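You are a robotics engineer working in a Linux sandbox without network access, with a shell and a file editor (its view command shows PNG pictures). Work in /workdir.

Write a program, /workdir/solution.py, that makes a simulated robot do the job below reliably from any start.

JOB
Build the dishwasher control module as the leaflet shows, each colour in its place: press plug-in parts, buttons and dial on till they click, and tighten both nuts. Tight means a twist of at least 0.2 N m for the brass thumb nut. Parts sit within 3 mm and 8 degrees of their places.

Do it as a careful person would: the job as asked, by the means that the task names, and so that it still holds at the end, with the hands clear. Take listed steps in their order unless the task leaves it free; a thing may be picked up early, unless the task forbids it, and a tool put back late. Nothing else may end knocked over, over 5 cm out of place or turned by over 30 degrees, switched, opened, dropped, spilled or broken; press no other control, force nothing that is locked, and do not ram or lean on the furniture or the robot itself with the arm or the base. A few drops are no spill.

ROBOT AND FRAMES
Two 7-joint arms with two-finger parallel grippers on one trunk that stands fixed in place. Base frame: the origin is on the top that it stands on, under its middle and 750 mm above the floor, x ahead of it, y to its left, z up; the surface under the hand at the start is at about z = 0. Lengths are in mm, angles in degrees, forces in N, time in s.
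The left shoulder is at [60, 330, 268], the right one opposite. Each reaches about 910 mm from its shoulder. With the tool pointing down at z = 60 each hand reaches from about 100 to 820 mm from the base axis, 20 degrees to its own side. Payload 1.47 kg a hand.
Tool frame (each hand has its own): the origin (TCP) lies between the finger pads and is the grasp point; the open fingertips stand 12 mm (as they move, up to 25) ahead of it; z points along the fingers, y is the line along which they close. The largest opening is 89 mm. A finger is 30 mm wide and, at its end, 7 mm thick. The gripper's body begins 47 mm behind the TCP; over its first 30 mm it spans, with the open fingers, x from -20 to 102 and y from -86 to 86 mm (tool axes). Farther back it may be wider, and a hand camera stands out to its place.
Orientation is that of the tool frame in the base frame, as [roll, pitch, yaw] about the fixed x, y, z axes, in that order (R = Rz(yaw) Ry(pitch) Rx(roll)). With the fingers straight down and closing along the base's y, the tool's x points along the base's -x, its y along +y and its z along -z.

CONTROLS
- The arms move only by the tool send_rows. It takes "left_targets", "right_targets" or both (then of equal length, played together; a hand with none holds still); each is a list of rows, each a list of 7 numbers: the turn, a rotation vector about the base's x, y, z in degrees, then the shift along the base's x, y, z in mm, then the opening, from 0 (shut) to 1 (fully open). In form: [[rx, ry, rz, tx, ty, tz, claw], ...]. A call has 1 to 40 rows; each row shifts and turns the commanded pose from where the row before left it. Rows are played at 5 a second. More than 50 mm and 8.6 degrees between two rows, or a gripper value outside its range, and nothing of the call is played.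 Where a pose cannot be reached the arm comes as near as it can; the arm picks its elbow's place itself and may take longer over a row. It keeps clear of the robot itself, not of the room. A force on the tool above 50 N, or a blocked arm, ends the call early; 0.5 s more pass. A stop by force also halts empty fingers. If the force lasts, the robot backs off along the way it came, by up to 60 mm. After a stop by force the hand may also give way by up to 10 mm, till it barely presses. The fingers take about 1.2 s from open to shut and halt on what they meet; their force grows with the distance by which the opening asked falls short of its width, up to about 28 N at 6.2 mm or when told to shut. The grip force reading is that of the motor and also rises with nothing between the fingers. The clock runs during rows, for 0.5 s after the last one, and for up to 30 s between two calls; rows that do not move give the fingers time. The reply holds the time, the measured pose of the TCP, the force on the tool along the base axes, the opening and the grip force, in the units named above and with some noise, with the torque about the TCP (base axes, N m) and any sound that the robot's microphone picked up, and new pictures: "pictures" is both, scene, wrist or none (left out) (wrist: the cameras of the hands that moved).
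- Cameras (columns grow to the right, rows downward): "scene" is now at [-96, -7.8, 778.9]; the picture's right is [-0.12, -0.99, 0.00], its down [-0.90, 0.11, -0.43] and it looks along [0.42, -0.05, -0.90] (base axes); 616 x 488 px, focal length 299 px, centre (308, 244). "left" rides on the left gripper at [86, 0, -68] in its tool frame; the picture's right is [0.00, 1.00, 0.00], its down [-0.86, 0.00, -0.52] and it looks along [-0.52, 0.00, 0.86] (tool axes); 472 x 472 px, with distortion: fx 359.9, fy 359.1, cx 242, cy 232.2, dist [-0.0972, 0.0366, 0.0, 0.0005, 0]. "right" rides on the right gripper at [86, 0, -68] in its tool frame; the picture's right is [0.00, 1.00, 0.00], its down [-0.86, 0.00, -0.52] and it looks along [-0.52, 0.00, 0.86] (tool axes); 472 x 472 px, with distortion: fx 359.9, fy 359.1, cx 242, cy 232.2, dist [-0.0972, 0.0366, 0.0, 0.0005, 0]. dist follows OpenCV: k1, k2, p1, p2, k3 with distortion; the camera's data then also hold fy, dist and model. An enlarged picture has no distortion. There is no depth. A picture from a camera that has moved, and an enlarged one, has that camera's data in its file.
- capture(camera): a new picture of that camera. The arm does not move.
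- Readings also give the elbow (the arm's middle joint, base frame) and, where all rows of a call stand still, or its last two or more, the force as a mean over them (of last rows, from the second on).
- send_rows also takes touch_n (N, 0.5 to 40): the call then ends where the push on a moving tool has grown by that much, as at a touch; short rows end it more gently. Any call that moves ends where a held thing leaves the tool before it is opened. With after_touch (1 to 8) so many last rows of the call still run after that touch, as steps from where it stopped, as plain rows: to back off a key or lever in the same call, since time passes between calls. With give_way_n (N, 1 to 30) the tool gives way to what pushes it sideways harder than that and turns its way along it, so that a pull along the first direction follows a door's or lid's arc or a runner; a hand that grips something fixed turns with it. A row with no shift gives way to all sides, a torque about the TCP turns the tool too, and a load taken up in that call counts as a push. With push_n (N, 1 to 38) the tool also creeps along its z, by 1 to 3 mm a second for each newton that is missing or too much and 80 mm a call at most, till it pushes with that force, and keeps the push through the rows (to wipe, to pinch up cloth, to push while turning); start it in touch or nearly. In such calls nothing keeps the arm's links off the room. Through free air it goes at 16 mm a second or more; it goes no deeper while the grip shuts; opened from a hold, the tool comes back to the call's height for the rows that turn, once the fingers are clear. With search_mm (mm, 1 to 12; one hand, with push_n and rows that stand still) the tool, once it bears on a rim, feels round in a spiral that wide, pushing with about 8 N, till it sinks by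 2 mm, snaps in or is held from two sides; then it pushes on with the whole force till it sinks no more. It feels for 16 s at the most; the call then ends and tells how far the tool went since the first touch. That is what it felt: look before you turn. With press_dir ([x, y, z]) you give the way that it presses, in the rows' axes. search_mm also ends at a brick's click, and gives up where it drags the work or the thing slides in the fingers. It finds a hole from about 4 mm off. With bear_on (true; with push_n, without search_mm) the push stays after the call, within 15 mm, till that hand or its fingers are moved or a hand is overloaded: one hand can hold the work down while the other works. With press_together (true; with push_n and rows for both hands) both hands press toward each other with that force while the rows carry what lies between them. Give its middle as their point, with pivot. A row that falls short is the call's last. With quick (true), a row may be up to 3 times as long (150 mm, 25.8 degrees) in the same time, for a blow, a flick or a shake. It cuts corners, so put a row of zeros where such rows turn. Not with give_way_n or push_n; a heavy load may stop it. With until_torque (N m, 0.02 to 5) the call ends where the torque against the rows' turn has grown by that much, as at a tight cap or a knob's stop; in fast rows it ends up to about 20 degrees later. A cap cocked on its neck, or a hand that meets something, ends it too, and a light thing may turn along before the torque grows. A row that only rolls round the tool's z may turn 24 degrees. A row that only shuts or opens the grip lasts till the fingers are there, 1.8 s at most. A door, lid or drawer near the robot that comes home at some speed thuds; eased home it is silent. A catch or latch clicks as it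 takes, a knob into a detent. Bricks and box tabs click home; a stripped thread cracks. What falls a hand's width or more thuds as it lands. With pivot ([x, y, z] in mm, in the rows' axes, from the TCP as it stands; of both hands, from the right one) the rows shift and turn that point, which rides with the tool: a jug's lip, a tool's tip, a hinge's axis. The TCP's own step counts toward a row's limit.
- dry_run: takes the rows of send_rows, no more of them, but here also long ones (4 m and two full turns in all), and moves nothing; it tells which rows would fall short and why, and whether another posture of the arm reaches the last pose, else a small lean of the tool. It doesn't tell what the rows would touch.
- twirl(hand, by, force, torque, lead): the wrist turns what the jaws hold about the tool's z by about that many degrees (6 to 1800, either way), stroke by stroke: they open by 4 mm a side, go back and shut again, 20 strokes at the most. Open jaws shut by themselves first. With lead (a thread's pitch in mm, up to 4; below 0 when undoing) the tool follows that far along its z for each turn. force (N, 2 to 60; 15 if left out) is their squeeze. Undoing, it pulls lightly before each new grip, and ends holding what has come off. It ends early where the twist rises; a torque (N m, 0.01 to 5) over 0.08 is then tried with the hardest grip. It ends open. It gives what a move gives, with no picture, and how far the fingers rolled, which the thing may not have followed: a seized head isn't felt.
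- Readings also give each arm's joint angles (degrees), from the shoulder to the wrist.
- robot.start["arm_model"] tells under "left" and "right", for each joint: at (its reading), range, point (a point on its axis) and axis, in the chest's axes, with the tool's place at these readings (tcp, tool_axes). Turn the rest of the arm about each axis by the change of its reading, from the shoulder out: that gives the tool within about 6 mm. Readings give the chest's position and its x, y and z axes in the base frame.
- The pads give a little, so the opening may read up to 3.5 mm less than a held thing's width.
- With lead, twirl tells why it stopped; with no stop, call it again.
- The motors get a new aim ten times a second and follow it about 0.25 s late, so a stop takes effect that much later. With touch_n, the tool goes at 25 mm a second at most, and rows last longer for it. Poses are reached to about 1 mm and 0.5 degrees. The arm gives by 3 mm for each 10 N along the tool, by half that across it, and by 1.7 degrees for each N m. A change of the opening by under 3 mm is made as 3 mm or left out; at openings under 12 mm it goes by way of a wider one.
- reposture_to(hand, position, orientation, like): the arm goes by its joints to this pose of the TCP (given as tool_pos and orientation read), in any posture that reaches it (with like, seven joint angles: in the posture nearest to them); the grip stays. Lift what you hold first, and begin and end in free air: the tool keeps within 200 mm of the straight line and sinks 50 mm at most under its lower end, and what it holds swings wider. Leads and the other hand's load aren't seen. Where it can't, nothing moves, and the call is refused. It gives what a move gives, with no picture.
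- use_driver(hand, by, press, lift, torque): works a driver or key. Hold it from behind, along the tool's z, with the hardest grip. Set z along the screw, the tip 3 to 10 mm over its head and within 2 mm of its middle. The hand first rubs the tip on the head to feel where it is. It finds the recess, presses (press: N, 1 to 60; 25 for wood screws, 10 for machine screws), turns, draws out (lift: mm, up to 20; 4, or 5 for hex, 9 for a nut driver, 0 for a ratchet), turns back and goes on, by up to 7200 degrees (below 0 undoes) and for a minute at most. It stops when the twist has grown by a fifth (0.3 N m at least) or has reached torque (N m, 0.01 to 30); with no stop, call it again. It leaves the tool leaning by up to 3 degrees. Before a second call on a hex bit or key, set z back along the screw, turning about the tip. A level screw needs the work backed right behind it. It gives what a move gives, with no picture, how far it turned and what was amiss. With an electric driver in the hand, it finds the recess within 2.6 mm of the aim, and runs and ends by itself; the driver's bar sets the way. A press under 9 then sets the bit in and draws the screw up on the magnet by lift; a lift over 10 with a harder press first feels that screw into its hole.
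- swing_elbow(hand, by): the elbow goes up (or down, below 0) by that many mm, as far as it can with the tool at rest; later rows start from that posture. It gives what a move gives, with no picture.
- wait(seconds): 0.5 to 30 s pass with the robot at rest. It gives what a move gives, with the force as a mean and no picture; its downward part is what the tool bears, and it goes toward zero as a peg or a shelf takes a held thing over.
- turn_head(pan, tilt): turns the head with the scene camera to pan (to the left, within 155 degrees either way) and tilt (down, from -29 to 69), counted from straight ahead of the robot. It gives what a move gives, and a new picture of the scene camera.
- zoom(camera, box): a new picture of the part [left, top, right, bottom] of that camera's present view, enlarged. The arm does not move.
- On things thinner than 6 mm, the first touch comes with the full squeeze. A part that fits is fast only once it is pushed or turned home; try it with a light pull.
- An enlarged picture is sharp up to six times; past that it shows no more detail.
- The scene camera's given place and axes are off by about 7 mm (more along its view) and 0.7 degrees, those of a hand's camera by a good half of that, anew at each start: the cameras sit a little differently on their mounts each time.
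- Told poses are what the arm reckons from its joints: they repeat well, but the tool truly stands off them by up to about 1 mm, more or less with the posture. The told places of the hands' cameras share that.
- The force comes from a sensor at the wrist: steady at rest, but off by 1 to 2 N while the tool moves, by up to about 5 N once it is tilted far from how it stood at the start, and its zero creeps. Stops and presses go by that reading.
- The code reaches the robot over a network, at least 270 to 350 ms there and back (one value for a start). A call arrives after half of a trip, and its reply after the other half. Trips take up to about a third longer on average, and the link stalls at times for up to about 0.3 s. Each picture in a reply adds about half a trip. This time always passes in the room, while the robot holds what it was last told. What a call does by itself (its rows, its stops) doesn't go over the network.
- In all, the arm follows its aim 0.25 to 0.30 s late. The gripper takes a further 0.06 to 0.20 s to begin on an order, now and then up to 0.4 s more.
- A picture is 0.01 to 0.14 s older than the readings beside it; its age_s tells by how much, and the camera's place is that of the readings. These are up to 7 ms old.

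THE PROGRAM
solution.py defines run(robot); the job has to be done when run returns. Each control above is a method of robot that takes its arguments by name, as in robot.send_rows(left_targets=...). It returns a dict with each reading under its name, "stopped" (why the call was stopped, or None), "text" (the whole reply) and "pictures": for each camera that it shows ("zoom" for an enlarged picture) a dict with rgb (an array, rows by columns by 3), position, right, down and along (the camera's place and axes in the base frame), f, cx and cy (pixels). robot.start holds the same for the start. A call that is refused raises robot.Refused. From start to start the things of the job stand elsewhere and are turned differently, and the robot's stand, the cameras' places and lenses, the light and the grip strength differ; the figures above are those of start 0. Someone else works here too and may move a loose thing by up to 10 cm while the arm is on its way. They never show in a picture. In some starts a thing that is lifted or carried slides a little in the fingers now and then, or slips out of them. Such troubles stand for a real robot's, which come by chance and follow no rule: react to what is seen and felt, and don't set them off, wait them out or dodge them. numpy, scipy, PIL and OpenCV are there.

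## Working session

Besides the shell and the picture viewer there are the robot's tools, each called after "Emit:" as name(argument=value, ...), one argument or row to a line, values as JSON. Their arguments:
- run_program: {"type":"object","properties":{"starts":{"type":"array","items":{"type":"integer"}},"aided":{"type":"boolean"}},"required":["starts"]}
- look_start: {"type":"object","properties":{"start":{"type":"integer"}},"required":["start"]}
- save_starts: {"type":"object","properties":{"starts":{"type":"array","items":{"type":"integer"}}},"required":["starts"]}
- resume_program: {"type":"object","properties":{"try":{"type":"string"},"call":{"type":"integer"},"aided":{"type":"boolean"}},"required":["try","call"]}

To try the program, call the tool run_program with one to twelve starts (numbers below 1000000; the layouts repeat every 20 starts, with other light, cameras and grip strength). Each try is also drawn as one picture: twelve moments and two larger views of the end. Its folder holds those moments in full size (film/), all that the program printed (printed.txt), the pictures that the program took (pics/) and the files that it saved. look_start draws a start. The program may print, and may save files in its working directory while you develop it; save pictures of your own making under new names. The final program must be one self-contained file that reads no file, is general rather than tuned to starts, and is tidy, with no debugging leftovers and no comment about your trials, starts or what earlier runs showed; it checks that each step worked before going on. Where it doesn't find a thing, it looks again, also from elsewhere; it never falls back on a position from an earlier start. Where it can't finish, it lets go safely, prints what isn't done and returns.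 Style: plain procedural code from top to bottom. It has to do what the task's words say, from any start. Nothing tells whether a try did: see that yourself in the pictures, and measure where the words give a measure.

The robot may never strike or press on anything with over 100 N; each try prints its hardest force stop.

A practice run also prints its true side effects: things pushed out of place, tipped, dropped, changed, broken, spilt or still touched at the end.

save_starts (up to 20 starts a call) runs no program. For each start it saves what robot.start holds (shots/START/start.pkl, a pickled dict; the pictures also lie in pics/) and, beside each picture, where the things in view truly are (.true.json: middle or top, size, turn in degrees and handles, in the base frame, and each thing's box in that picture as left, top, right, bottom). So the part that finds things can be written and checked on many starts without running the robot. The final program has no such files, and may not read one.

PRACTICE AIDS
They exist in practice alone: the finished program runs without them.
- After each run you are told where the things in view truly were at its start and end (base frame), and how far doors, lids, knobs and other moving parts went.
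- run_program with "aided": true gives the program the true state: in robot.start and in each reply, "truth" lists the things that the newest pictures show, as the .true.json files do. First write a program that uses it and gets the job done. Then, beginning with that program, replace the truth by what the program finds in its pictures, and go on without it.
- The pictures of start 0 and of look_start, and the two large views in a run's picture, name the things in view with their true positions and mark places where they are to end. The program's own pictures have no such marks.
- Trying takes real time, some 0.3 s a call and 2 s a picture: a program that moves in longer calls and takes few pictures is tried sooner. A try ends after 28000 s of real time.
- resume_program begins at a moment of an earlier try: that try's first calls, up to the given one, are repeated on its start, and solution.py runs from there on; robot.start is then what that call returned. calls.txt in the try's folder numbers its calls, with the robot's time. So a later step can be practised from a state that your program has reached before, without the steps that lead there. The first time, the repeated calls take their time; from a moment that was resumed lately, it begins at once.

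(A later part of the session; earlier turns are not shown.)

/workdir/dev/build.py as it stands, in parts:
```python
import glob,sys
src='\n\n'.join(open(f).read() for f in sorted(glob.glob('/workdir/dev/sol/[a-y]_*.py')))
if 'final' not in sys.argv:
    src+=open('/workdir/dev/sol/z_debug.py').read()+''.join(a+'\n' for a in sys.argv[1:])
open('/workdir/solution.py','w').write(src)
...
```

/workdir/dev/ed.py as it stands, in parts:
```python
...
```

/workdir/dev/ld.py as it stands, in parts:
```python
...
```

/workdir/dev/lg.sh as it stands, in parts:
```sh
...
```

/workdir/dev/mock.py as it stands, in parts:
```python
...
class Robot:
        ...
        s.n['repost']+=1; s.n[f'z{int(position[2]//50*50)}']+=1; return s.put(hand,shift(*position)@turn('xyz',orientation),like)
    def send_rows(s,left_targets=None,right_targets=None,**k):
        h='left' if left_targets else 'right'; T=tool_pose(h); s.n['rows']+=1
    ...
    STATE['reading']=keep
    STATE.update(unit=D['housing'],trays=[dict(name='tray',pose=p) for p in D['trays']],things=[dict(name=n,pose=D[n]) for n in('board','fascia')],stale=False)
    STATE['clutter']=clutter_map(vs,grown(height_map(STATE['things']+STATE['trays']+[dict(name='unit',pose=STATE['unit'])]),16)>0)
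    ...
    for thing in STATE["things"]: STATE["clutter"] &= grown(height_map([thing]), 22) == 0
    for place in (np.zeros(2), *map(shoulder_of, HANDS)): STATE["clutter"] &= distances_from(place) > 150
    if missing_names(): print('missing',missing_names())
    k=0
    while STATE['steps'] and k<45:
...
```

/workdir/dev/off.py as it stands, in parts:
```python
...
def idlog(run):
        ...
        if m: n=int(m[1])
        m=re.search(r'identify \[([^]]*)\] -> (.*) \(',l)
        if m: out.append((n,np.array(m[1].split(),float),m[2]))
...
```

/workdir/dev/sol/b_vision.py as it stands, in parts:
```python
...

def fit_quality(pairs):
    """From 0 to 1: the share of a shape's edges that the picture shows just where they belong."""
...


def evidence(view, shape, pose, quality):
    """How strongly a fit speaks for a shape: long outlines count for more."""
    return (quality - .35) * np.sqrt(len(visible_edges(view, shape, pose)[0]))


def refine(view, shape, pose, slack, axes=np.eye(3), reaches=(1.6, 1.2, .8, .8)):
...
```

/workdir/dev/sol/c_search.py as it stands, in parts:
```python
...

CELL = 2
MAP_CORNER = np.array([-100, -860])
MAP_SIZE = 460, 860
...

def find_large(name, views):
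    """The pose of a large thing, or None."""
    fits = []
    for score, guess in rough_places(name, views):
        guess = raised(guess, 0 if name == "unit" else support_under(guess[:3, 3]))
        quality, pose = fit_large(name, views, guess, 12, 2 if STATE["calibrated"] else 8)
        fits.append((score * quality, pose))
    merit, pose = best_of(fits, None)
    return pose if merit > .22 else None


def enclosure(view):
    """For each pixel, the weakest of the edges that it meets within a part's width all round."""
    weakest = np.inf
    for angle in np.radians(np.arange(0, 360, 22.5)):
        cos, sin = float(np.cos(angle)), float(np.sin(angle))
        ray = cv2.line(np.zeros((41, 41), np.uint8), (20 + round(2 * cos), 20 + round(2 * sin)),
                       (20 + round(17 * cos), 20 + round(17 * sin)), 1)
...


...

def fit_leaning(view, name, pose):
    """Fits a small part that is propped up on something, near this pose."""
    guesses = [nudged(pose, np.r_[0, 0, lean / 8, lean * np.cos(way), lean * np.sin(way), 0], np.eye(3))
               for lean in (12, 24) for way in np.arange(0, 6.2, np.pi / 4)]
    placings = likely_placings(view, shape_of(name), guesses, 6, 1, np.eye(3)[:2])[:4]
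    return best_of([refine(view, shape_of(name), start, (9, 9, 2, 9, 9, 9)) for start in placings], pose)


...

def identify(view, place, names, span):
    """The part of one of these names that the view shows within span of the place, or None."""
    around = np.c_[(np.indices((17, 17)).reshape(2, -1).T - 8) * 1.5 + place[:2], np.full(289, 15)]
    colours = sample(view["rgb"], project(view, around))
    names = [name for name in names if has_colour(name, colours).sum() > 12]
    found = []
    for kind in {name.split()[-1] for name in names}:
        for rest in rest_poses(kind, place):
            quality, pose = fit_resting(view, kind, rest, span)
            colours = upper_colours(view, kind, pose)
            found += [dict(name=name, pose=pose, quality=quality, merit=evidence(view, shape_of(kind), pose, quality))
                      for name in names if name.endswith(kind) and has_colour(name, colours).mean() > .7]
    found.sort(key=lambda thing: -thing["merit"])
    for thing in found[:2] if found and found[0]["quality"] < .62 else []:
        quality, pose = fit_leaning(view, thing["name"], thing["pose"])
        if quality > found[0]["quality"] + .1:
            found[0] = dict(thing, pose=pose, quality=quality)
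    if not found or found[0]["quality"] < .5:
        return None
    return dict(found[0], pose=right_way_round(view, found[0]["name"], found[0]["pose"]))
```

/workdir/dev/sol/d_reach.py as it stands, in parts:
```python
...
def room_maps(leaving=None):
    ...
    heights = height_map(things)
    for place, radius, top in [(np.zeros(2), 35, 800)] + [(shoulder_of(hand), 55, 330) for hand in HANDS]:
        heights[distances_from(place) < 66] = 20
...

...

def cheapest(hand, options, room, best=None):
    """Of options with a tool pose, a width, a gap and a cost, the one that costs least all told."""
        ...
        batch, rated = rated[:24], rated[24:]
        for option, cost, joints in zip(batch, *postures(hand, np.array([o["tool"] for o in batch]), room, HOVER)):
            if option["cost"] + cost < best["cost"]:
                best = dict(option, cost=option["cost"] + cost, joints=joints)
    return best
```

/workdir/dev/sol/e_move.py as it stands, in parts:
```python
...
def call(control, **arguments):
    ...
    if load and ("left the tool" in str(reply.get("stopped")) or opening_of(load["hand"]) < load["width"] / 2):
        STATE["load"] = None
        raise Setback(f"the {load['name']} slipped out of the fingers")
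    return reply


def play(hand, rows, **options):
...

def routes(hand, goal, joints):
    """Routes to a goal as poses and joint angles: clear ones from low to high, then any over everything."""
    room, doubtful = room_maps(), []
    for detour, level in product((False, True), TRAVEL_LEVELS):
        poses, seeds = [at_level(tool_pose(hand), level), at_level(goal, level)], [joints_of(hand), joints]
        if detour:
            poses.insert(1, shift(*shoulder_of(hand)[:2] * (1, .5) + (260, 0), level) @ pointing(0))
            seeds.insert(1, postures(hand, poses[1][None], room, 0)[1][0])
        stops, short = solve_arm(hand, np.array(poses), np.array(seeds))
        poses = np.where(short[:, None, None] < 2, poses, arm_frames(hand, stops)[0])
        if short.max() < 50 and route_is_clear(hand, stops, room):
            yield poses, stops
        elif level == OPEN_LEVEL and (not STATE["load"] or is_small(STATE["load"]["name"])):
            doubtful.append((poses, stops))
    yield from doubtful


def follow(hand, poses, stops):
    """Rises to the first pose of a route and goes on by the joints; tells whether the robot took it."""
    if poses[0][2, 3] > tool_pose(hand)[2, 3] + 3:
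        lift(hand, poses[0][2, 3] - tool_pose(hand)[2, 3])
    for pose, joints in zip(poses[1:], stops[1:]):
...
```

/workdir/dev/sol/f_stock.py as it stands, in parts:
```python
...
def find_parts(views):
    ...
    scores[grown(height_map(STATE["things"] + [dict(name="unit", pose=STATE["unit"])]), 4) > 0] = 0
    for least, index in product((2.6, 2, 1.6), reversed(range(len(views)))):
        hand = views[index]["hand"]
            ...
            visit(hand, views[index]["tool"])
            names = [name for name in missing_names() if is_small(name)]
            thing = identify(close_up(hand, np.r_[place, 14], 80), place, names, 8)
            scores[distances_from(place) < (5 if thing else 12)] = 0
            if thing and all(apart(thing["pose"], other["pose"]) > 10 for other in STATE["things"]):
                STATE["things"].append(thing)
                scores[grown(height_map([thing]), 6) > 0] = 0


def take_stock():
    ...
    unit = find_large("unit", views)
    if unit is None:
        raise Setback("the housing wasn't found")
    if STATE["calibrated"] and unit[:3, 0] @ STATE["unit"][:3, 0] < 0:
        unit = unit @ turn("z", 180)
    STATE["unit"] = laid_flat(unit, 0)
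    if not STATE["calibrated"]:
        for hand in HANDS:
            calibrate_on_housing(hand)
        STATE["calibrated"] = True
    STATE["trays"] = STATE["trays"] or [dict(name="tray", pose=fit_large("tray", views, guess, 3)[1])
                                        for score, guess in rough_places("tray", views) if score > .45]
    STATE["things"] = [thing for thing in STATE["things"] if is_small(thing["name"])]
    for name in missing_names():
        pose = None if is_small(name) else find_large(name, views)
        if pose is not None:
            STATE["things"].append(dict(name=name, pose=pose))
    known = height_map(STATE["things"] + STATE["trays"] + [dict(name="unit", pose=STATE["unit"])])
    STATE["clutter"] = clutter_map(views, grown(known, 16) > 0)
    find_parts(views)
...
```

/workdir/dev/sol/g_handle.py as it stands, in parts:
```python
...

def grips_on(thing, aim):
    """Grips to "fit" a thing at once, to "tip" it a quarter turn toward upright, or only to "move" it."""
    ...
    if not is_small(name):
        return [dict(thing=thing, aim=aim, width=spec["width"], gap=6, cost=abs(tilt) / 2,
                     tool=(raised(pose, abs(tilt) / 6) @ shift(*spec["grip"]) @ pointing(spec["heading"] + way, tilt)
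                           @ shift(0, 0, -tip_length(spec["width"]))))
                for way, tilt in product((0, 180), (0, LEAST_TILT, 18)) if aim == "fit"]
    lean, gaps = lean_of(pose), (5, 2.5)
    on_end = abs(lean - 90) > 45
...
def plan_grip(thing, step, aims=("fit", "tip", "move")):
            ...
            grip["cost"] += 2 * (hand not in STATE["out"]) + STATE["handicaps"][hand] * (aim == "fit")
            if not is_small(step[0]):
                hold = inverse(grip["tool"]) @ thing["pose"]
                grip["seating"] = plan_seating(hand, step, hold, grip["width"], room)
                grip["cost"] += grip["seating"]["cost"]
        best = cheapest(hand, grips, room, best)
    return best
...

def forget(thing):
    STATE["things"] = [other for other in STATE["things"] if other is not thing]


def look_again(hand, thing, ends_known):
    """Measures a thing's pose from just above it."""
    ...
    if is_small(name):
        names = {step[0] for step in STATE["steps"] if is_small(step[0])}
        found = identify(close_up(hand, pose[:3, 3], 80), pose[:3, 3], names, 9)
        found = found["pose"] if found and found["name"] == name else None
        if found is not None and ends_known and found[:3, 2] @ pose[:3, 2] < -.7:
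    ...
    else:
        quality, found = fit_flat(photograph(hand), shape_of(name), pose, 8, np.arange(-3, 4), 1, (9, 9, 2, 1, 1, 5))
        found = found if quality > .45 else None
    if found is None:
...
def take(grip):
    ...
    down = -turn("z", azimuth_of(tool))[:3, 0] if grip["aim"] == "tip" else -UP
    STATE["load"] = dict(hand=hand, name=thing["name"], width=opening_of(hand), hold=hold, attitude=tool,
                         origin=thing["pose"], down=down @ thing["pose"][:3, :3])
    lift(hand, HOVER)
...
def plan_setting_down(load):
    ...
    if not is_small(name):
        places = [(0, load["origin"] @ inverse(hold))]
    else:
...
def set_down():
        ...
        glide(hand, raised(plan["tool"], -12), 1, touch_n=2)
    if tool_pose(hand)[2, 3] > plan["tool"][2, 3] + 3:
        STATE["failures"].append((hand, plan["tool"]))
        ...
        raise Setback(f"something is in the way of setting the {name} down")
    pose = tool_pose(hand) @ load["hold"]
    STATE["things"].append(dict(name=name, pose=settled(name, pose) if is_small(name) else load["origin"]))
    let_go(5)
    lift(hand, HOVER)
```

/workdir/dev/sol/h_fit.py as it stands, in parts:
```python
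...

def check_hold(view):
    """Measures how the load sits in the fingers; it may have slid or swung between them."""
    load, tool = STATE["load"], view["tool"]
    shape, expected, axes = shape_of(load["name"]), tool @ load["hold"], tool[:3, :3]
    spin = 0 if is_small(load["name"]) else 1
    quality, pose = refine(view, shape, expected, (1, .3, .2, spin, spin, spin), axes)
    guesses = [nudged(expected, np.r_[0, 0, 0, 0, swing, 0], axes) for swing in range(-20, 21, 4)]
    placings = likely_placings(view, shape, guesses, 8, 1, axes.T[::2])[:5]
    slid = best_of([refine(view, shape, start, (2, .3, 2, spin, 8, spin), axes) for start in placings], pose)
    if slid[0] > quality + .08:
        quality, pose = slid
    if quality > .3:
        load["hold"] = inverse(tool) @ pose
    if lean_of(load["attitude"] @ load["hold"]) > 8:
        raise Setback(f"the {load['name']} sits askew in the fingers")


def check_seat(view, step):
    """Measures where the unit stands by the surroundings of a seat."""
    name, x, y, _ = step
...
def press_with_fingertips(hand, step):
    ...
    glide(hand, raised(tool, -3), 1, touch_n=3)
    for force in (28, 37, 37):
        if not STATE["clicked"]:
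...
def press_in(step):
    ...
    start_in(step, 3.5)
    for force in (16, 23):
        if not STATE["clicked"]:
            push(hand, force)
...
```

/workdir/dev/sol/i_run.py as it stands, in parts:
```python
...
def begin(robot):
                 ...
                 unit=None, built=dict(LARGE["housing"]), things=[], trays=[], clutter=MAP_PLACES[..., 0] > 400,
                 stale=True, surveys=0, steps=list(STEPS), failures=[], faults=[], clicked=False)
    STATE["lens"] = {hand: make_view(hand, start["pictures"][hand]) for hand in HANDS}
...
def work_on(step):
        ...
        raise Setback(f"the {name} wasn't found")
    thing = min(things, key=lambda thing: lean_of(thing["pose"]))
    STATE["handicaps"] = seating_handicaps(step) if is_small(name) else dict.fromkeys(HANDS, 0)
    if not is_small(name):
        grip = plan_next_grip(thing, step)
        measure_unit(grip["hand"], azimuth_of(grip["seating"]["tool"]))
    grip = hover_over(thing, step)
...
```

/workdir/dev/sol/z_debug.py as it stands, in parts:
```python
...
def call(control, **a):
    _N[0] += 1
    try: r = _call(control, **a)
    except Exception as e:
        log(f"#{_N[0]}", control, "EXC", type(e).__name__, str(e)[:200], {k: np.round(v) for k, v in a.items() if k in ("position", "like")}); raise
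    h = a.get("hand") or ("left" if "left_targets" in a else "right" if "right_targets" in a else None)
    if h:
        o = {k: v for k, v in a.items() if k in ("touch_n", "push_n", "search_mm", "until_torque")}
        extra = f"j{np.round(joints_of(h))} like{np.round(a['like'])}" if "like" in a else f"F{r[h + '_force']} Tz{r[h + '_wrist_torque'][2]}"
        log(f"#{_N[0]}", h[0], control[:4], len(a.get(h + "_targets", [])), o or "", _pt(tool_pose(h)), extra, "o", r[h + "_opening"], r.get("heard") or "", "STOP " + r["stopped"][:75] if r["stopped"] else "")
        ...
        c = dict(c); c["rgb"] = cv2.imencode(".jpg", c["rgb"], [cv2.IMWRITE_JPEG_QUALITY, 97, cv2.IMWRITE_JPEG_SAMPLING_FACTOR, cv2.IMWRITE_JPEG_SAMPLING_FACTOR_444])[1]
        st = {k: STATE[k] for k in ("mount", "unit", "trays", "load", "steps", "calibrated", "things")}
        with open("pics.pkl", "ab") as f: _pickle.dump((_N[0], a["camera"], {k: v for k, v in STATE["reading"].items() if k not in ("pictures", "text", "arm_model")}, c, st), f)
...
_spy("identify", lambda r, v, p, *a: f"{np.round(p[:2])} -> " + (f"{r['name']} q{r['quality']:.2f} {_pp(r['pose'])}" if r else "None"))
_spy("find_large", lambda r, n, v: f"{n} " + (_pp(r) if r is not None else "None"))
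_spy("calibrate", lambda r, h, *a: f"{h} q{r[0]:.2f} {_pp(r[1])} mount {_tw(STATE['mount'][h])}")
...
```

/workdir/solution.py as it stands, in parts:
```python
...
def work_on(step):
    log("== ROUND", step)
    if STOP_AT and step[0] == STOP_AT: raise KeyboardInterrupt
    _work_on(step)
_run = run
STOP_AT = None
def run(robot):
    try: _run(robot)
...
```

View /workdir/dev/s1.png

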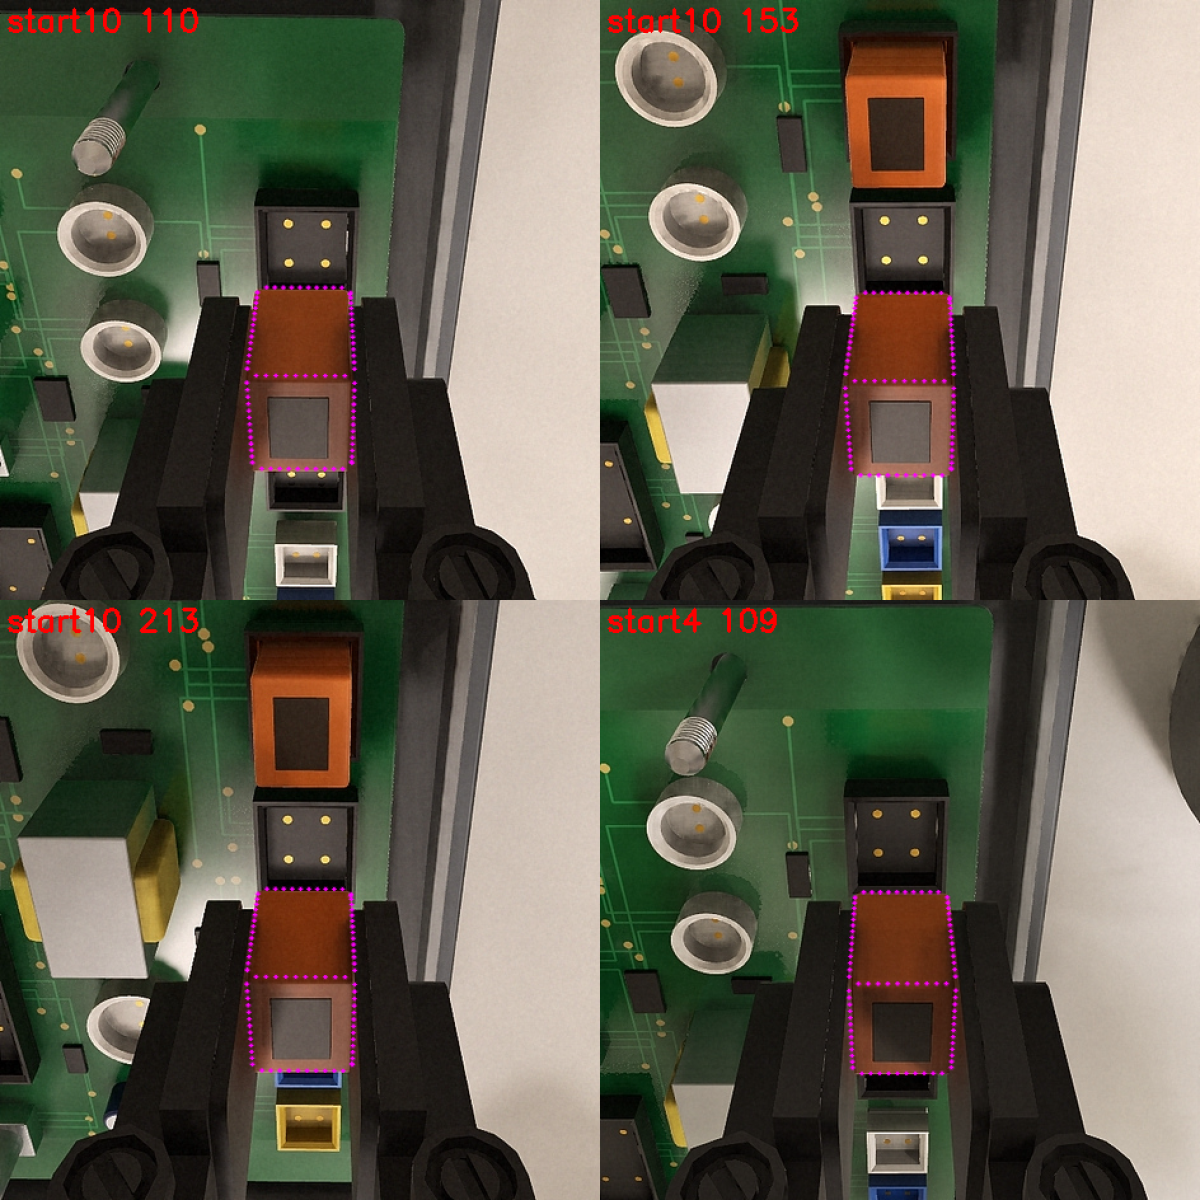

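```bash
cd /workdir
python3 - <<'E'
import sys; sys.path.insert(0,'dev')
from ed import *
redef('b','fit_quality','''
def agreement(pairs):
    """For each edge point, from 0 to 1: how clearly the picture shows it just where it belongs."""
    return pairs["strength"] * np.exp(-(pairs["miss"] / max(.6 * pairs["scale"], 1.2)) ** 2)


def fit_quality(pairs):
    return 0 if pairs is None else agreement(pairs).mean()


def all_round_quality(view, shape, pose):
    """The quality of a fit, with its weakest side counting for half."""
    pairs = match_edges(view, shape, pose, .8)
    if pairs is None:
        return 0
    bearings, agreed = heading((pairs["pixels"] - project(view, pose[:3, 3])).T), agreement(pairs)
    sides = [agreed[np.abs(wrap(bearings - bearing)) < 45] for bearing in range(0, 360, 30)]
    return (agreed.mean() + min(side.mean() for side in sides if len(side))) / 2
''')
redef('b','evidence','''
def evidence(view, shape, pose, quality):
    """How strongly a fit speaks for a shape: long outlines count for more."""
    return (quality - .3) * np.sqrt(len(visible_edges(view, shape, pose)[0]))
''')
redef('c','identify','''
def identify(view, place, names, span):
    """The part of one of these names that the view shows within span of the place, or None."""
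    around = np.c_[(np.indices((17, 17)).reshape(2, -1).T - 8) * 1.5 + place[:2], np.full(289, 15)]
    colours = sample(view["rgb"], project(view, around))
    names = [name for name in names if has_colour(name, colours).sum() > 12]
    found = []
    for kind in {name.split()[-1] for name in names}:
        for rest in rest_poses(kind, place):
            pose = fit_resting(view, kind, rest, span)[1]
            quality, colours = all_round_quality(view, shape_of(kind), pose), upper_colours(view, kind, pose)
            found += [dict(name=name, pose=pose, quality=quality, merit=evidence(view, shape_of(kind), pose, quality))
                      for name in names if name.endswith(kind) and has_colour(name, colours).mean() > .7]
    found.sort(key=lambda thing: -thing["merit"])
    for thing in found[:2] if found and found[0]["quality"] < SURE else []:
        pose = fit_leaning(view, thing["name"], thing["pose"])[1]
        quality = all_round_quality(view, shape_of(thing["name"]), pose)
        if quality > found[0]["quality"] + .1:
            found[0] = dict(thing, pose=pose, quality=quality)
    if not found or found[0]["quality"] < .45:
        return None
    return dict(found[0], pose=right_way_round(view, found[0]["name"], found[0]["pose"]))
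''')
sub('c','CELL = 2\n','SURE = .53\nCELL = 2\n')
sub('c','''def enclosure(view):''','''def leanings(pose, leans):
    """The pose leant by each of these angles in each of eight directions."""
    return [nudged(pose, np.r_[0, 0, 0, lean * np.cos(way), lean * np.sin(way), 0], np.eye(3))
            for lean in leans for way in np.arange(8 if lean else 1) * np.pi / 4]


def at_height(view, pose, z):
    """The pose brought to this height along its line of sight."""
    return shift(*on_level(view, project(view, pose[:3, 3]), z) - pose[:3, 3]) @ pose


def fit_fallen(view, name, place):
    """Fits a large thing that lies near this place, at any turn and maybe propped up on something."""
    shape, level, fits = shape_of(name), np.eye(3)[:2], []
    guesses = [shift(*place[:2], z) @ turn("z", angle) for z in (10, 40) for angle in range(0, 360, 3)]
    rough = []
    for pose in likely_placings(view, shape, guesses, 100, 4, level):
        if len(rough) < 4 and not any(alike(at_height(view, pose, other[2, 3]), other, 12, 5) for other in rough):
            rough.append(pose)
    for pose in rough:
        guesses = [guess for z in range(5, 70, 10) for guess in leanings(at_height(view, pose, z), (0, 7, 14, 21))]
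        fits += [refine(view, shape, start, np.full(6, 20), reaches=(4, 3, 3, 2, 2, 1.2, .8))
                 for start in likely_placings(view, shape, guesses, 10, 2, level)[:5]]
    return best_of(fits, None)


def enclosure(view):''')
redef('c','fit_leaning','''
def fit_leaning(view, name, pose):
    """Fits a small part that is propped up on something, near this pose."""
    guesses = [raised(guess, lean / 8) for lean in (12, 24) for guess in leanings(pose, [lean])]
    placings = likely_placings(view, shape_of(name), guesses, 6, 1, np.eye(3)[:2])[:4]
    return best_of([refine(view, shape_of(name), start, (9, 9, 2, 9, 9, 9)) for start in placings], pose)
''')
E
cat > dev/t22.py <<'E'
exec(open('/workdir/dev/off.py').read())
P=pics('015_start13'); ims=[]
for n in (107,109,118,120,131,133):
    if n not in P or 'dist' not in P[n][3]: continue
    v=view_of(P[n]); pl=on_level(v,(240,260),20); t=time.time(); q,pose=fit_fallen(v,'board',pl)
    print(n,pl,f'q{q:.2f}',pose[:3,3],heading(pose[:3,0]).round(1),lean_of(pose).round(1),carry(pose,(0,0,22)),round(time.time()-t)); ims.append(draw(v,shape_of('board'),pose,str(n),2))
for run in ('015_start13','015_start4','015_start10'):
    P=pics(run); ks=sorted(P); last=P[ks[-1]][4]
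    vs=[view_of(P[k]) for k in ks[:6]]; STATE.update(mount=last['mount'],trays=last['trays'],calibrated=True)
    for name in ('housing','board','fascia'):
        print(run,name,[(round(float(sc),2),round(float(fit_large(name,vs,raised(g,8*(name!='housing')),12,2)[0]),2)) for sc,g in rough_places(name,vs)])
grid(ims[:2],2,600)
E
python3 dev/t22.py
```

```text
107 [248.71 -94.26  20.  ] q0.66 [217.38 -75.56  40.02] 60.7 17.3 [222.05 -80.15  61.02] 10
109 [ 248.93 -314.79   20.  ] q0.24 [ 217.84 -199.3    21.67] -99.2 3.2 [ 217.19 -198.28   43.63] 10
118 [247.5  120.26  20.  ] q0.21 [267.69  19.31  29.51] 61.4 10.0 [265.09  16.52  51.18] 10
015_start13 housing [(0.74, 0.67), (0.64, 0.27)]
015_start13 board [(0.59, 0.68)]
015_start13 fascia [(0.78, 0.79), (0.43, 0.5)]
015_start4 housing [(0.66, 0.65), (0.59, 0.25)]
015_start4 board [(0.5, 0.67)]
015_start4 fascia [(0.78, 0.62), (0.35, 0.48)]
015_start10 housing [(0.69, 0.68), (0.69, 0.27)]
015_start10 board [(0.56, 0.69)]
015_start10 fascia [(0.81, 0.64), (0.42, 0.54)]
```

```bash
cd /workdir && python3 - <<'E'
import sys; sys.path.insert(0,'dev')
from ed import *
# ---- large things
redef('c','fit_large','''
def best_view(name, views, pose):
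    return max(views, key=lambda view: in_sight(view, carry(pose, shape_of(name)["points"])).sum())


def fit_large(name, view, guess, span, lift=0):
    """Fits a large thing that lies flat, either way round."""
    return best_of([fit_flat(view, shape_of(name), guess @ turn("z", way), span, (-2, -1, 0, 1, 2), 1.5,
                             (9, 9, lift, 0, 0, 5), 6) for way in (0, 180)], guess)


def surety(name, view, quality, pose):
    """A fit's quality, but for the fascia, whose outline is the housing's, no more than that of its face."""
    face = make_shape(LARGE["fascia"]["solids"][1:], 3)
    return min(quality, fit_quality(match_edges(view, face, pose, .8)) + .1) if name == "fascia" else quality
''')
redef('c','find_large','''
def find_large(name, views):
    """The pose of a large thing, or None."""
    guesses, fits = [guess for _, guess in rough_places(name, views)], []
    for guess in guesses:
        guess = raised(guess, 0 if name == "unit" else support_under(guess[:3, 3]))
        view = best_view(name, views, guess)
        quality, pose = fit_large(name, view, guess, 12, 2 if STATE["calibrated"] else 8)
        fits.append((surety(name, view, quality, pose), pose))
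    for guess in [STATE["fallen"][name], *guesses] if name in STATE["fallen"] else []:
        if best_of(fits, None)[0] < .55:
            view = best_view(name, views, guess)
            quality, pose = fit_fallen(view, name, guess[:3, 3])
            fits.append((surety(name, view, quality, pose), pose))
    quality, pose = best_of(fits, None)
    return pose if quality > .42 else None
''')
import re
f='/workdir/dev/sol/c_search.py'; s=open(f).read()
a=s.index('def find_large'); b=s.index('def leanings'); c=s.index('def enclosure')
s=s[:a]+s[b:c]+s[a:b]+s[c:]; s=s.replace('''    return best_of(fits, None)


def find_large''','''    return best_of(fits, shift(*place))


def find_large'''); open(f,'w').write(s)
sub('f','''[dict(name="tray", pose=fit_large("tray", views, guess, 3)[1])
                                        for score, guess in rough_places("tray", views) if score > .45]''','''[
        dict(name="tray", pose=fit_large("tray", best_view("tray", views, guess), guess, 3)[1])
        for score, guess in rough_places("tray", views) if score > .45]''')
sub('f','''    if unit is None:
        raise Setback("the housing wasn't found")
    if STATE["calibrated"] and unit[:3, 0] @ STATE["unit"][:3, 0] < 0:
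        unit = unit @ turn("z", 180)
    STATE["unit"] = laid_flat(unit, 0)
    if not STATE["calibrated"]:
        for hand in HANDS:
            calibrate_on_housing(hand)
        STATE["calibrated"] = True
''','''    if not STATE["calibrated"]:
        if unit is None:
            raise Setback("the housing wasn't found")
        STATE["unit"] = laid_flat(unit, 0)
        for hand in HANDS:
            calibrate_on_housing(hand)
        STATE["calibrated"] = True
    elif unit is not None:
        STATE["unit"] = laid_flat(unit, 0) @ turn("z", 180 * (unit[:3, 0] @ STATE["unit"][:3, 0] < 0))
''')
sub('f','''if is_small(thing["name"])]
    for name''','''if is_small(thing["name"]) and is_sure(thing)]
    for name''')
sub('f','''            STATE["things"].append(dict(name=name, pose=pose))
''','''            STATE["things"].append(dict(name=name, pose=pose))
            STATE["homes"].setdefault(name, pose)
''')
redef('f','missing_names','''
def is_sure(thing):
    return thing.get("quality", 1) >= SURE


def loose_names():
    """The names of the small parts that are still to be fitted."""
    return {step[0] for step in STATE["steps"] if is_small(step[0])}


def missing_names():
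    """The things still to be fitted whose places aren't known for sure."""
    known = Counter(thing["name"] for thing in STATE["things"] if is_sure(thing))
    return list(Counter(step[0] for step in STATE["steps"]) - known)


def note(thing):
    """Lists a part that has been made out, unless a clearer one is known in the same place."""
    rivals = [other for other in STATE["things"] if apart(thing["pose"], other["pose"]) < 11]
    if all(other.get("quality", 1) < thing["quality"] for other in rivals):
        for other in rivals:
            forget(other)
        STATE["things"].append(thing)


def forget(thing):
    STATE["things"] = [other for other in STATE["things"] if other is not thing]
''')
sub('g','''def forget(thing):
    STATE["things"] = [other for other in STATE["things"] if other is not thing]


''','')
sub('f','''            names = [name for name in missing_names() if is_small(name)]
            thing = identify(close_up(hand, np.r_[place, 14], 80), place, names, 8)
            scores[distances_from(place) < (5 if thing else 12)] = 0
            if thing and all(apart(thing["pose"], other["pose"]) > 10 for other in STATE["things"]):
                STATE["things"].append(thing)
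                scores[grown(height_map([thing]), 6) > 0] = 0
''','''            thing = identify(close_up(hand, np.r_[place, 14], 80), place, loose_names(), 8)
            scores[distances_from(place) < (5 if thing else 12)] = 0
            if thing:
                note(thing)
                scores[grown(height_map([thing]), 10 if is_sure(thing) else 0) > 0] = 0
''')
sub('f','''    for least, index in product(''','''    for place in (np.zeros(2), *map(shoulder_of, HANDS)):
        scores[distances_from(place) < 72] = 0
    for least, index in product(''')
sub('g','''        names = {step[0] for step in STATE["steps"] if is_small(step[0])}
        found = identify(close_up(hand, pose[:3, 3], 80), pose[:3, 3], names, 9)
''','''        found = identify(close_up(hand, pose[:3, 3], 80), pose[:3, 3], loose_names(), 9)
''')
sub('g','(9, 9, 2, 1, 1, 5))\n        found','(9, 9, 2, 2, 2, 5))\n        found')
sub('g','''gap=6, cost=abs(tilt) / 2,''','''gap=8, cost=abs(tilt) / 2,''')
sub('g','''(0, LEAST_TILT, 18)) if aim == "fit"]''','''(0, LEAST_TILT, 18))
                if aim == ("move" if covers_unit(thing) else "fit")]''')
sub('g','''def grips_on(thing, aim):''','''def covers_unit(thing):
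    return (height_map([thing]) * height_map([dict(name="unit", pose=STATE["unit"])])).any()


def grips_on(thing, aim):''')
sub('g','''            if not is_small(step[0]):
                hold = inverse(grip["tool"]) @ thing["pose"]
                grip["seating"] = plan_seating(hand, step, hold, grip["width"], room)
                grip["cost"] += grip["seating"]["cost"]
''','''            if not is_small(thing["name"]):
                goal = seat_of(step) if aim == "fit" else raised(STATE["homes"][thing["name"]], 6)
                tool = goal @ inverse(thing["pose"]) @ grip["tool"]
                grip["sequel"] = cheapest(hand, [dict(tool=tool, width=grip["width"], gap=3, cost=0)], room)
                grip["cost"] += grip["sequel"]["cost"]
''')
sub('g','''(0, load["origin"] @ inverse(hold))''','''(0, STATE["homes"][name] @ inverse(hold))''')
sub('g','''    if tool_pose(hand)[2, 3] > plan["tool"][2, 3] + 3:''','''    if is_small(name) and tool_pose(hand)[2, 3] > plan["tool"][2, 3] + 3:''')
sub('g','''    pose = tool_pose(hand) @ load["hold"]
    STATE["things"].append(dict(name=name, pose=settled(name, pose) if is_small(name) else load["origin"]))
''','''    pose = tool_pose(hand) @ load["hold"]
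    STATE["things"].append(dict(name=name, pose=settled(name, pose) if is_small(name) else pose))
    STATE["stale"] |= not is_small(name)
''')
sub('g','hold=hold, attitude=tool,\n                         origin=thing["pose"], down','hold=hold,\n                         origin=thing["pose"], down')
sub('e','''        STATE["load"] = None
        raise Setback(f"the {load['name']} slipped''','''        STATE["load"] = None
        STATE["fallen"][load["name"]] = tool_pose(load["hand"]) @ load["hold"]
        if not is_small(load["name"]):
            STATE["things"] = []
        raise Setback(f"the {load['name']} slipped''')
sub('i','failures=[], faults=[], clicked=False)','failures=[], faults=[], clicked=False,\n                 homes={}, fallen={}, refusals=[])')
sub('i','''key=lambda thing: lean_of(thing["pose"]))
''','''key=lambda thing: (not is_sure(thing), lean_of(thing["pose"])))
    if name in STATE["fallen"] and not is_small(name) and alike(thing["pose"], seat_of(step), 3, 1.5):
        forget(thing)
        add_to_unit(step)
        return
''')
sub('i','''    if not is_small(name):
        grip = plan_next_grip(thing, step)
        measure_unit(grip["hand"], azimuth_of(grip["seating"]["tool"]))''','''    if not is_small(name) and not covers_unit(thing):
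        grip = plan_next_grip(thing, step)
        measure_unit(grip["hand"], azimuth_of(grip["sequel"]["tool"]))''')
# ---- hold
redef('h','check_hold','''
def check_hold(view):
    """Measures how the load sits in the fingers; it may have slid or swung between them."""
    load, tool = STATE["load"], view["tool"]
    shape, expected, axes = shape_of(load["name"]), tool @ load["hold"], tool[:3, :3]
    small = is_small(load["name"])
    spin = 0 if small else 1
    quality, pose = refine(view, shape, expected, (1, .3, .2, spin, spin, spin), axes)
    guesses = [nudged(expected, np.r_[0, 0, 0, 0, swing, 0], axes) for swing in range(-20, 21, 4)]
    placings = likely_placings(view, shape, guesses, 8, 1, axes.T[::2])[:5]
    slid = best_of([refine(view, shape, start, (2, .3, 2, spin, 8, spin), axes) for start in placings], pose)
    has_slid = slid[0] > quality + (.16 if small else .03)
    if has_slid:
        quality, pose = slid
    if quality > .3:
        load["hold"] = inverse(tool) @ pose
    if (has_slid and small) or not alike(tool @ load["hold"], expected, 20, 15):
        raise Setback(f"the {load['name']} has slid in the fingers")
''')
sub('h','''    for force in (16, 23):
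''','''    for force in (22,) if step in PLUG_INS else (14, 22):
''')
sub('h','for force in (28, 37, 37):','for force in (31, 37, 37):')
# ---- own body
sub('d','''def cheapest(hand''','''def keeps_off_itself(hand, tool):
    """Whether the robot takes a pose near its own columns; it can be asked while the other hand is parked."""
    if any(who == hand and alike(tool, pose, 8, 6) for who, pose in STATE["refusals"]):
        return False
    if STATE["out"] - {hand} or min(np.hypot(*(tool[:3, 3] - shoulder_of(side))[:2]) for side in HANDS) > 240:
        return True
    for pose in (tool, raised(tool, HOVER)):
        row = [*turn_between(tool_pose(hand), pose), *(pose - tool_pose(hand))[:3, 3], STATE["claw"][hand]]
        if "no clear posture" in call("dry_run", **{hand + "_targets": [list(map(float, row))]})["text"]:
            STATE["refusals"].append((hand, tool))
            return False
    return True


def cheapest(hand''')
sub('d','''        for option, cost, joints in zip(batch, *postures(hand, np.array([o["tool"] for o in batch]), room, HOVER)):
            if option["cost"] + cost < best["cost"]:
                best = dict(option, cost=option["cost"] + cost, joints=joints)
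''','''        costs, joints = postures(hand, np.array([option["tool"] for option in batch]), room, HOVER)
        costs += [option["cost"] for option in batch]
        for index in np.argsort(costs):
            if costs[index] < best["cost"] and keeps_off_itself(hand, batch[index]["tool"]):
                best = dict(batch[index], cost=costs[index], joints=joints[index])
''')
sub('d','(shoulder_of(hand), 55, 330)','(shoulder_of(hand), 60, 330)')
# ---- routes
redef('e','routes','''
def routes(hand, goal, joints):
    """Routes to a goal as poses and joint angles: clear ones from low to high, then any over everything."""
    room, doubtful = room_maps(), []
    for level, via in product(TRAVEL_LEVELS, (None, "middle", "home")):
        poses, seeds = [at_level(tool_pose(hand), level), at_level(goal, level)], [joints_of(hand), joints]
        if via == "middle":
            seeds.insert(1, np.mean(seeds, 0))
            poses.insert(1, arm_frames(hand, seeds[1][None])[0][0])
            poses[1][:3, 3] = (poses[0] + poses[2])[:3, 3] / 2
        if via == "home":
            poses.insert(1, shift(*shoulder_of(hand)[:2] * (1, .5) + (260, 0), level) @ pointing(0))
            seeds.insert(1, postures(hand, poses[1][None], room, 0)[1][0])
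        stops, short = solve_arm(hand, np.array(poses), np.array(seeds))
        poses = np.where(short[:, None, None] < 2, poses, arm_frames(hand, stops)[0])
        if short.max() < 50 and route_is_clear(hand, stops, room):
            yield poses, stops
        elif level == OPEN_LEVEL and (not STATE["load"] or is_small(STATE["load"]["name"])):
            doubtful.append((poses, stops))
    yield from doubtful
''')
sub('z','''        log(f"#{_N[0]}", control, "EXC", type(e).__name__, str(e)[:200], {k: np.round(v) for k, v in a.items() if k in ("position", "like")}); raise''','''        log(f"#{_N[0]}", control, "EXC", type(e).__name__, str(e)[:200], {k: np.round(v) for k, v in a.items() if k in ("position", "like")})
        if isinstance(e, Setback): log("    at", [_pt(tool_pose(h)) for h in STATE["out"]], STATE["reading"].get("stopped"), STATE["reading"].get("heard"))
        raise
    if control == "dry_run":
        _N[0] -= 1; log("    dry", "NO" if "no clear" in r["text"] else "ok"); return r''')
sub('z','''    try: r = _call(control, **a)
    except Exception as e:
''','''    try: r = _call(control, **a)
    except Exception as e:
        _N[0] -= not isinstance(e, Setback)
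''')
sub('z','''"steps", "calibrated", "things")}''','''"steps", "calibrated", "things", "fallen", "built")}; st["built"] = {k: st["built"][k] for k in ("size", "solids")}''')
sub('z','''_spy("find_large"''','''_spy("surety", lambda r, n, v, q, p: f"{n} {q:.2f} {r:.2f} {_pp(p)}")
_spy("find_large"''')
E
sed -i 's/    def send_rows(s,left/    def dry_run(s,**k): return dict(text="")\n    def send_rows(s,left/; s/STATE.update(unit=D/STATE["homes"]={n:D[n] for n in("board","fascia")}; STATE.update(unit=D/' dev/mock.py
cat > dev/t23.py <<'E'
exec(open('/workdir/dev/off.py').read())
_s=surety
def surety(n,v,q,p):
    r=_s(n,v,q,p); print('  ',n,round(q,2),round(r,2),p[:3,3]); return r
for run in ('015_start13','015_start4','015_start10'):
    P=pics(run); ks=sorted(P); last=P[ks[-1]][4]; STATE['built']=dict(LARGE['housing']); STATE['fallen']={}
    vs=[view_of(P[k]) for k in ks[:6]]; find_large('unit',vs); STATE.update(mount=last['mount'],trays=last['trays'],calibrated=True)
    for name in ('board','fascia'): find_large(name,vs)
P=pics('015_start13'); vs=[view_of(P[k]) for k in (107,109,111,114,116,118)]; STATE['fallen']={'board':shift(212,-95,100)}
print(find_large('unit',vs)); print(find_large('board',vs))
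E
python3 dev/t23.py & python3 dev/mock.py 0 | tail -25; wait
```

```text
start 0
missing ['red cap', 'green cap', 'dial']
   board right fit c6 gap8 [249. 291.  43.] az180 t0 [  73.   41.    0.   75.   -0.   64. -107.]
   relay left tip c0 gap5 [431. 459.  29.] az-16 t-10 [-16.   1.  -1. 135.  -7.  53. -28.]
      down c6 [275.  79.  33.] az210 t66 [ -11.   21.   31.  130.   37.   83. -150.]
   fuse left tip c0 gap5 [344. 233.  35.] az91 t-3 [ 17. -25.   0. 160.   4.  44. 105.]
      down c5 [380.  53.  32.] az90 t66 [ 73.  46. -20.  87. -21. 105. 147.]
   blue plug right move c26 gap5 [160. 270.  30.] az1 t-15 [76. 36. -0. 85. 16. 64. 67.]
      down c2 [263.  70.  36.] az0 t-15 [ 57.  10.   0. 123.  15.  56.  48.]
   blue plug right tip c0 gap5 [248.  70.  29.] az180 t-10 [  73.    2.   -5.  136.  -15.   39. -101.]
      down c4 [276.  60.  33.] az150 t66 [  40.   27.   -6.  116.   58.   87. -148.]
   yellow plug left tip c6 gap5 [407. 248.  39.] az49 t-10 [  9.  -9.   0. 144.  11.  50.  50.]
      down c4 [380.  48.  34.] az90 t66 [ 74.  47. -20.  85. -21. 106. 147.]
   fascia right fit c2 gap8 [ 284. -476.   62.] az-88 t-0 [-33. -36.   0. 163.  -0.  54.  55.]
   nut right [ 341. -188.   78.] [168, 48] [  27.  -13.   -0.  159.   -0.   34. -101.]
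   nut right [166. -62.  78.] [168, 60] [ 68. -19.  -0. 164.  -0.  35. -91.]
{'rows': 207, 'repost': 67, 'z300': 6, 'z200': 6, 'z100': 48, 'z250': 2, 'z150': 5} 0 29
   unit 0.67 0.67 [208.11 -98.12  -0.75]
   unit 0.28 0.28 [ 281.76 -464.65    9.57]
   board 0.68 0.68 [250.63 290.89   7.7 ]
   fascia 0.79 0.79 [ 284.53 -460.9     7.48]
   fascia 0.48 0.41 [222.52 -96.94  -4.49]
   unit 0.65 0.65 [167.82  59.42  -0.26]
   unit 0.25 0.25 [ 218.96 -325.2    10.69]
   board 0.67 0.67 [201.75 440.19   8.78]
   fascia 0.62 0.62 [ 221.05 -324.1     8.27]
   fascia 0.52 0.4 [183.61  60.54  -1.01]
   unit 0.32 0.32 [ 257.77 -454.62   11.43]
   unit 0.68 0.68 [254.27 -95.14  -0.81]
   board 0.69 0.69 [251.5  290.35   8.47]
   fascia 0.64 0.64 [ 259.92 -454.7     8.61]
   fascia 0.55 0.32 [264.48 -98.11   2.59]
   unit 0.26 0.26 [ 287.46 -466.66    3.56]
   unit 0.41 0.41 [210.93 -94.44  -0.02]
None
   board 0.25 0.25 [208.1  -77.18   2.59]
   board 0.66 0.66 [217.37 -75.57  40.01]
[[  0.49  -0.85   0.21 217.37]
 [  0.87   0.45  -0.21 -75.57]
 [  0.08   0.29   0.95  40.01]
 [  0.     0.     0.     1.  ]]
```

```bash
cd /workdir && python3 - <<'E'
import sys; sys.path.insert(0,'dev')
from ed import *
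sub('c','quality > .42 else None','quality > .48 else None')
sub('z','if STOP_AT and step[0] == STOP_AT: raise','if step[0] == STOP_AT or STATE["reading"]["clock"] > CAP: raise')
sub('z','STOP_AT = None\n','STOP_AT = None; CAP = 2200\n')
E
python3 dev/build.py && python3 -m pyflakes solution.py 2>/dev/null | head
```

```text
1893 lines; longest 120
```

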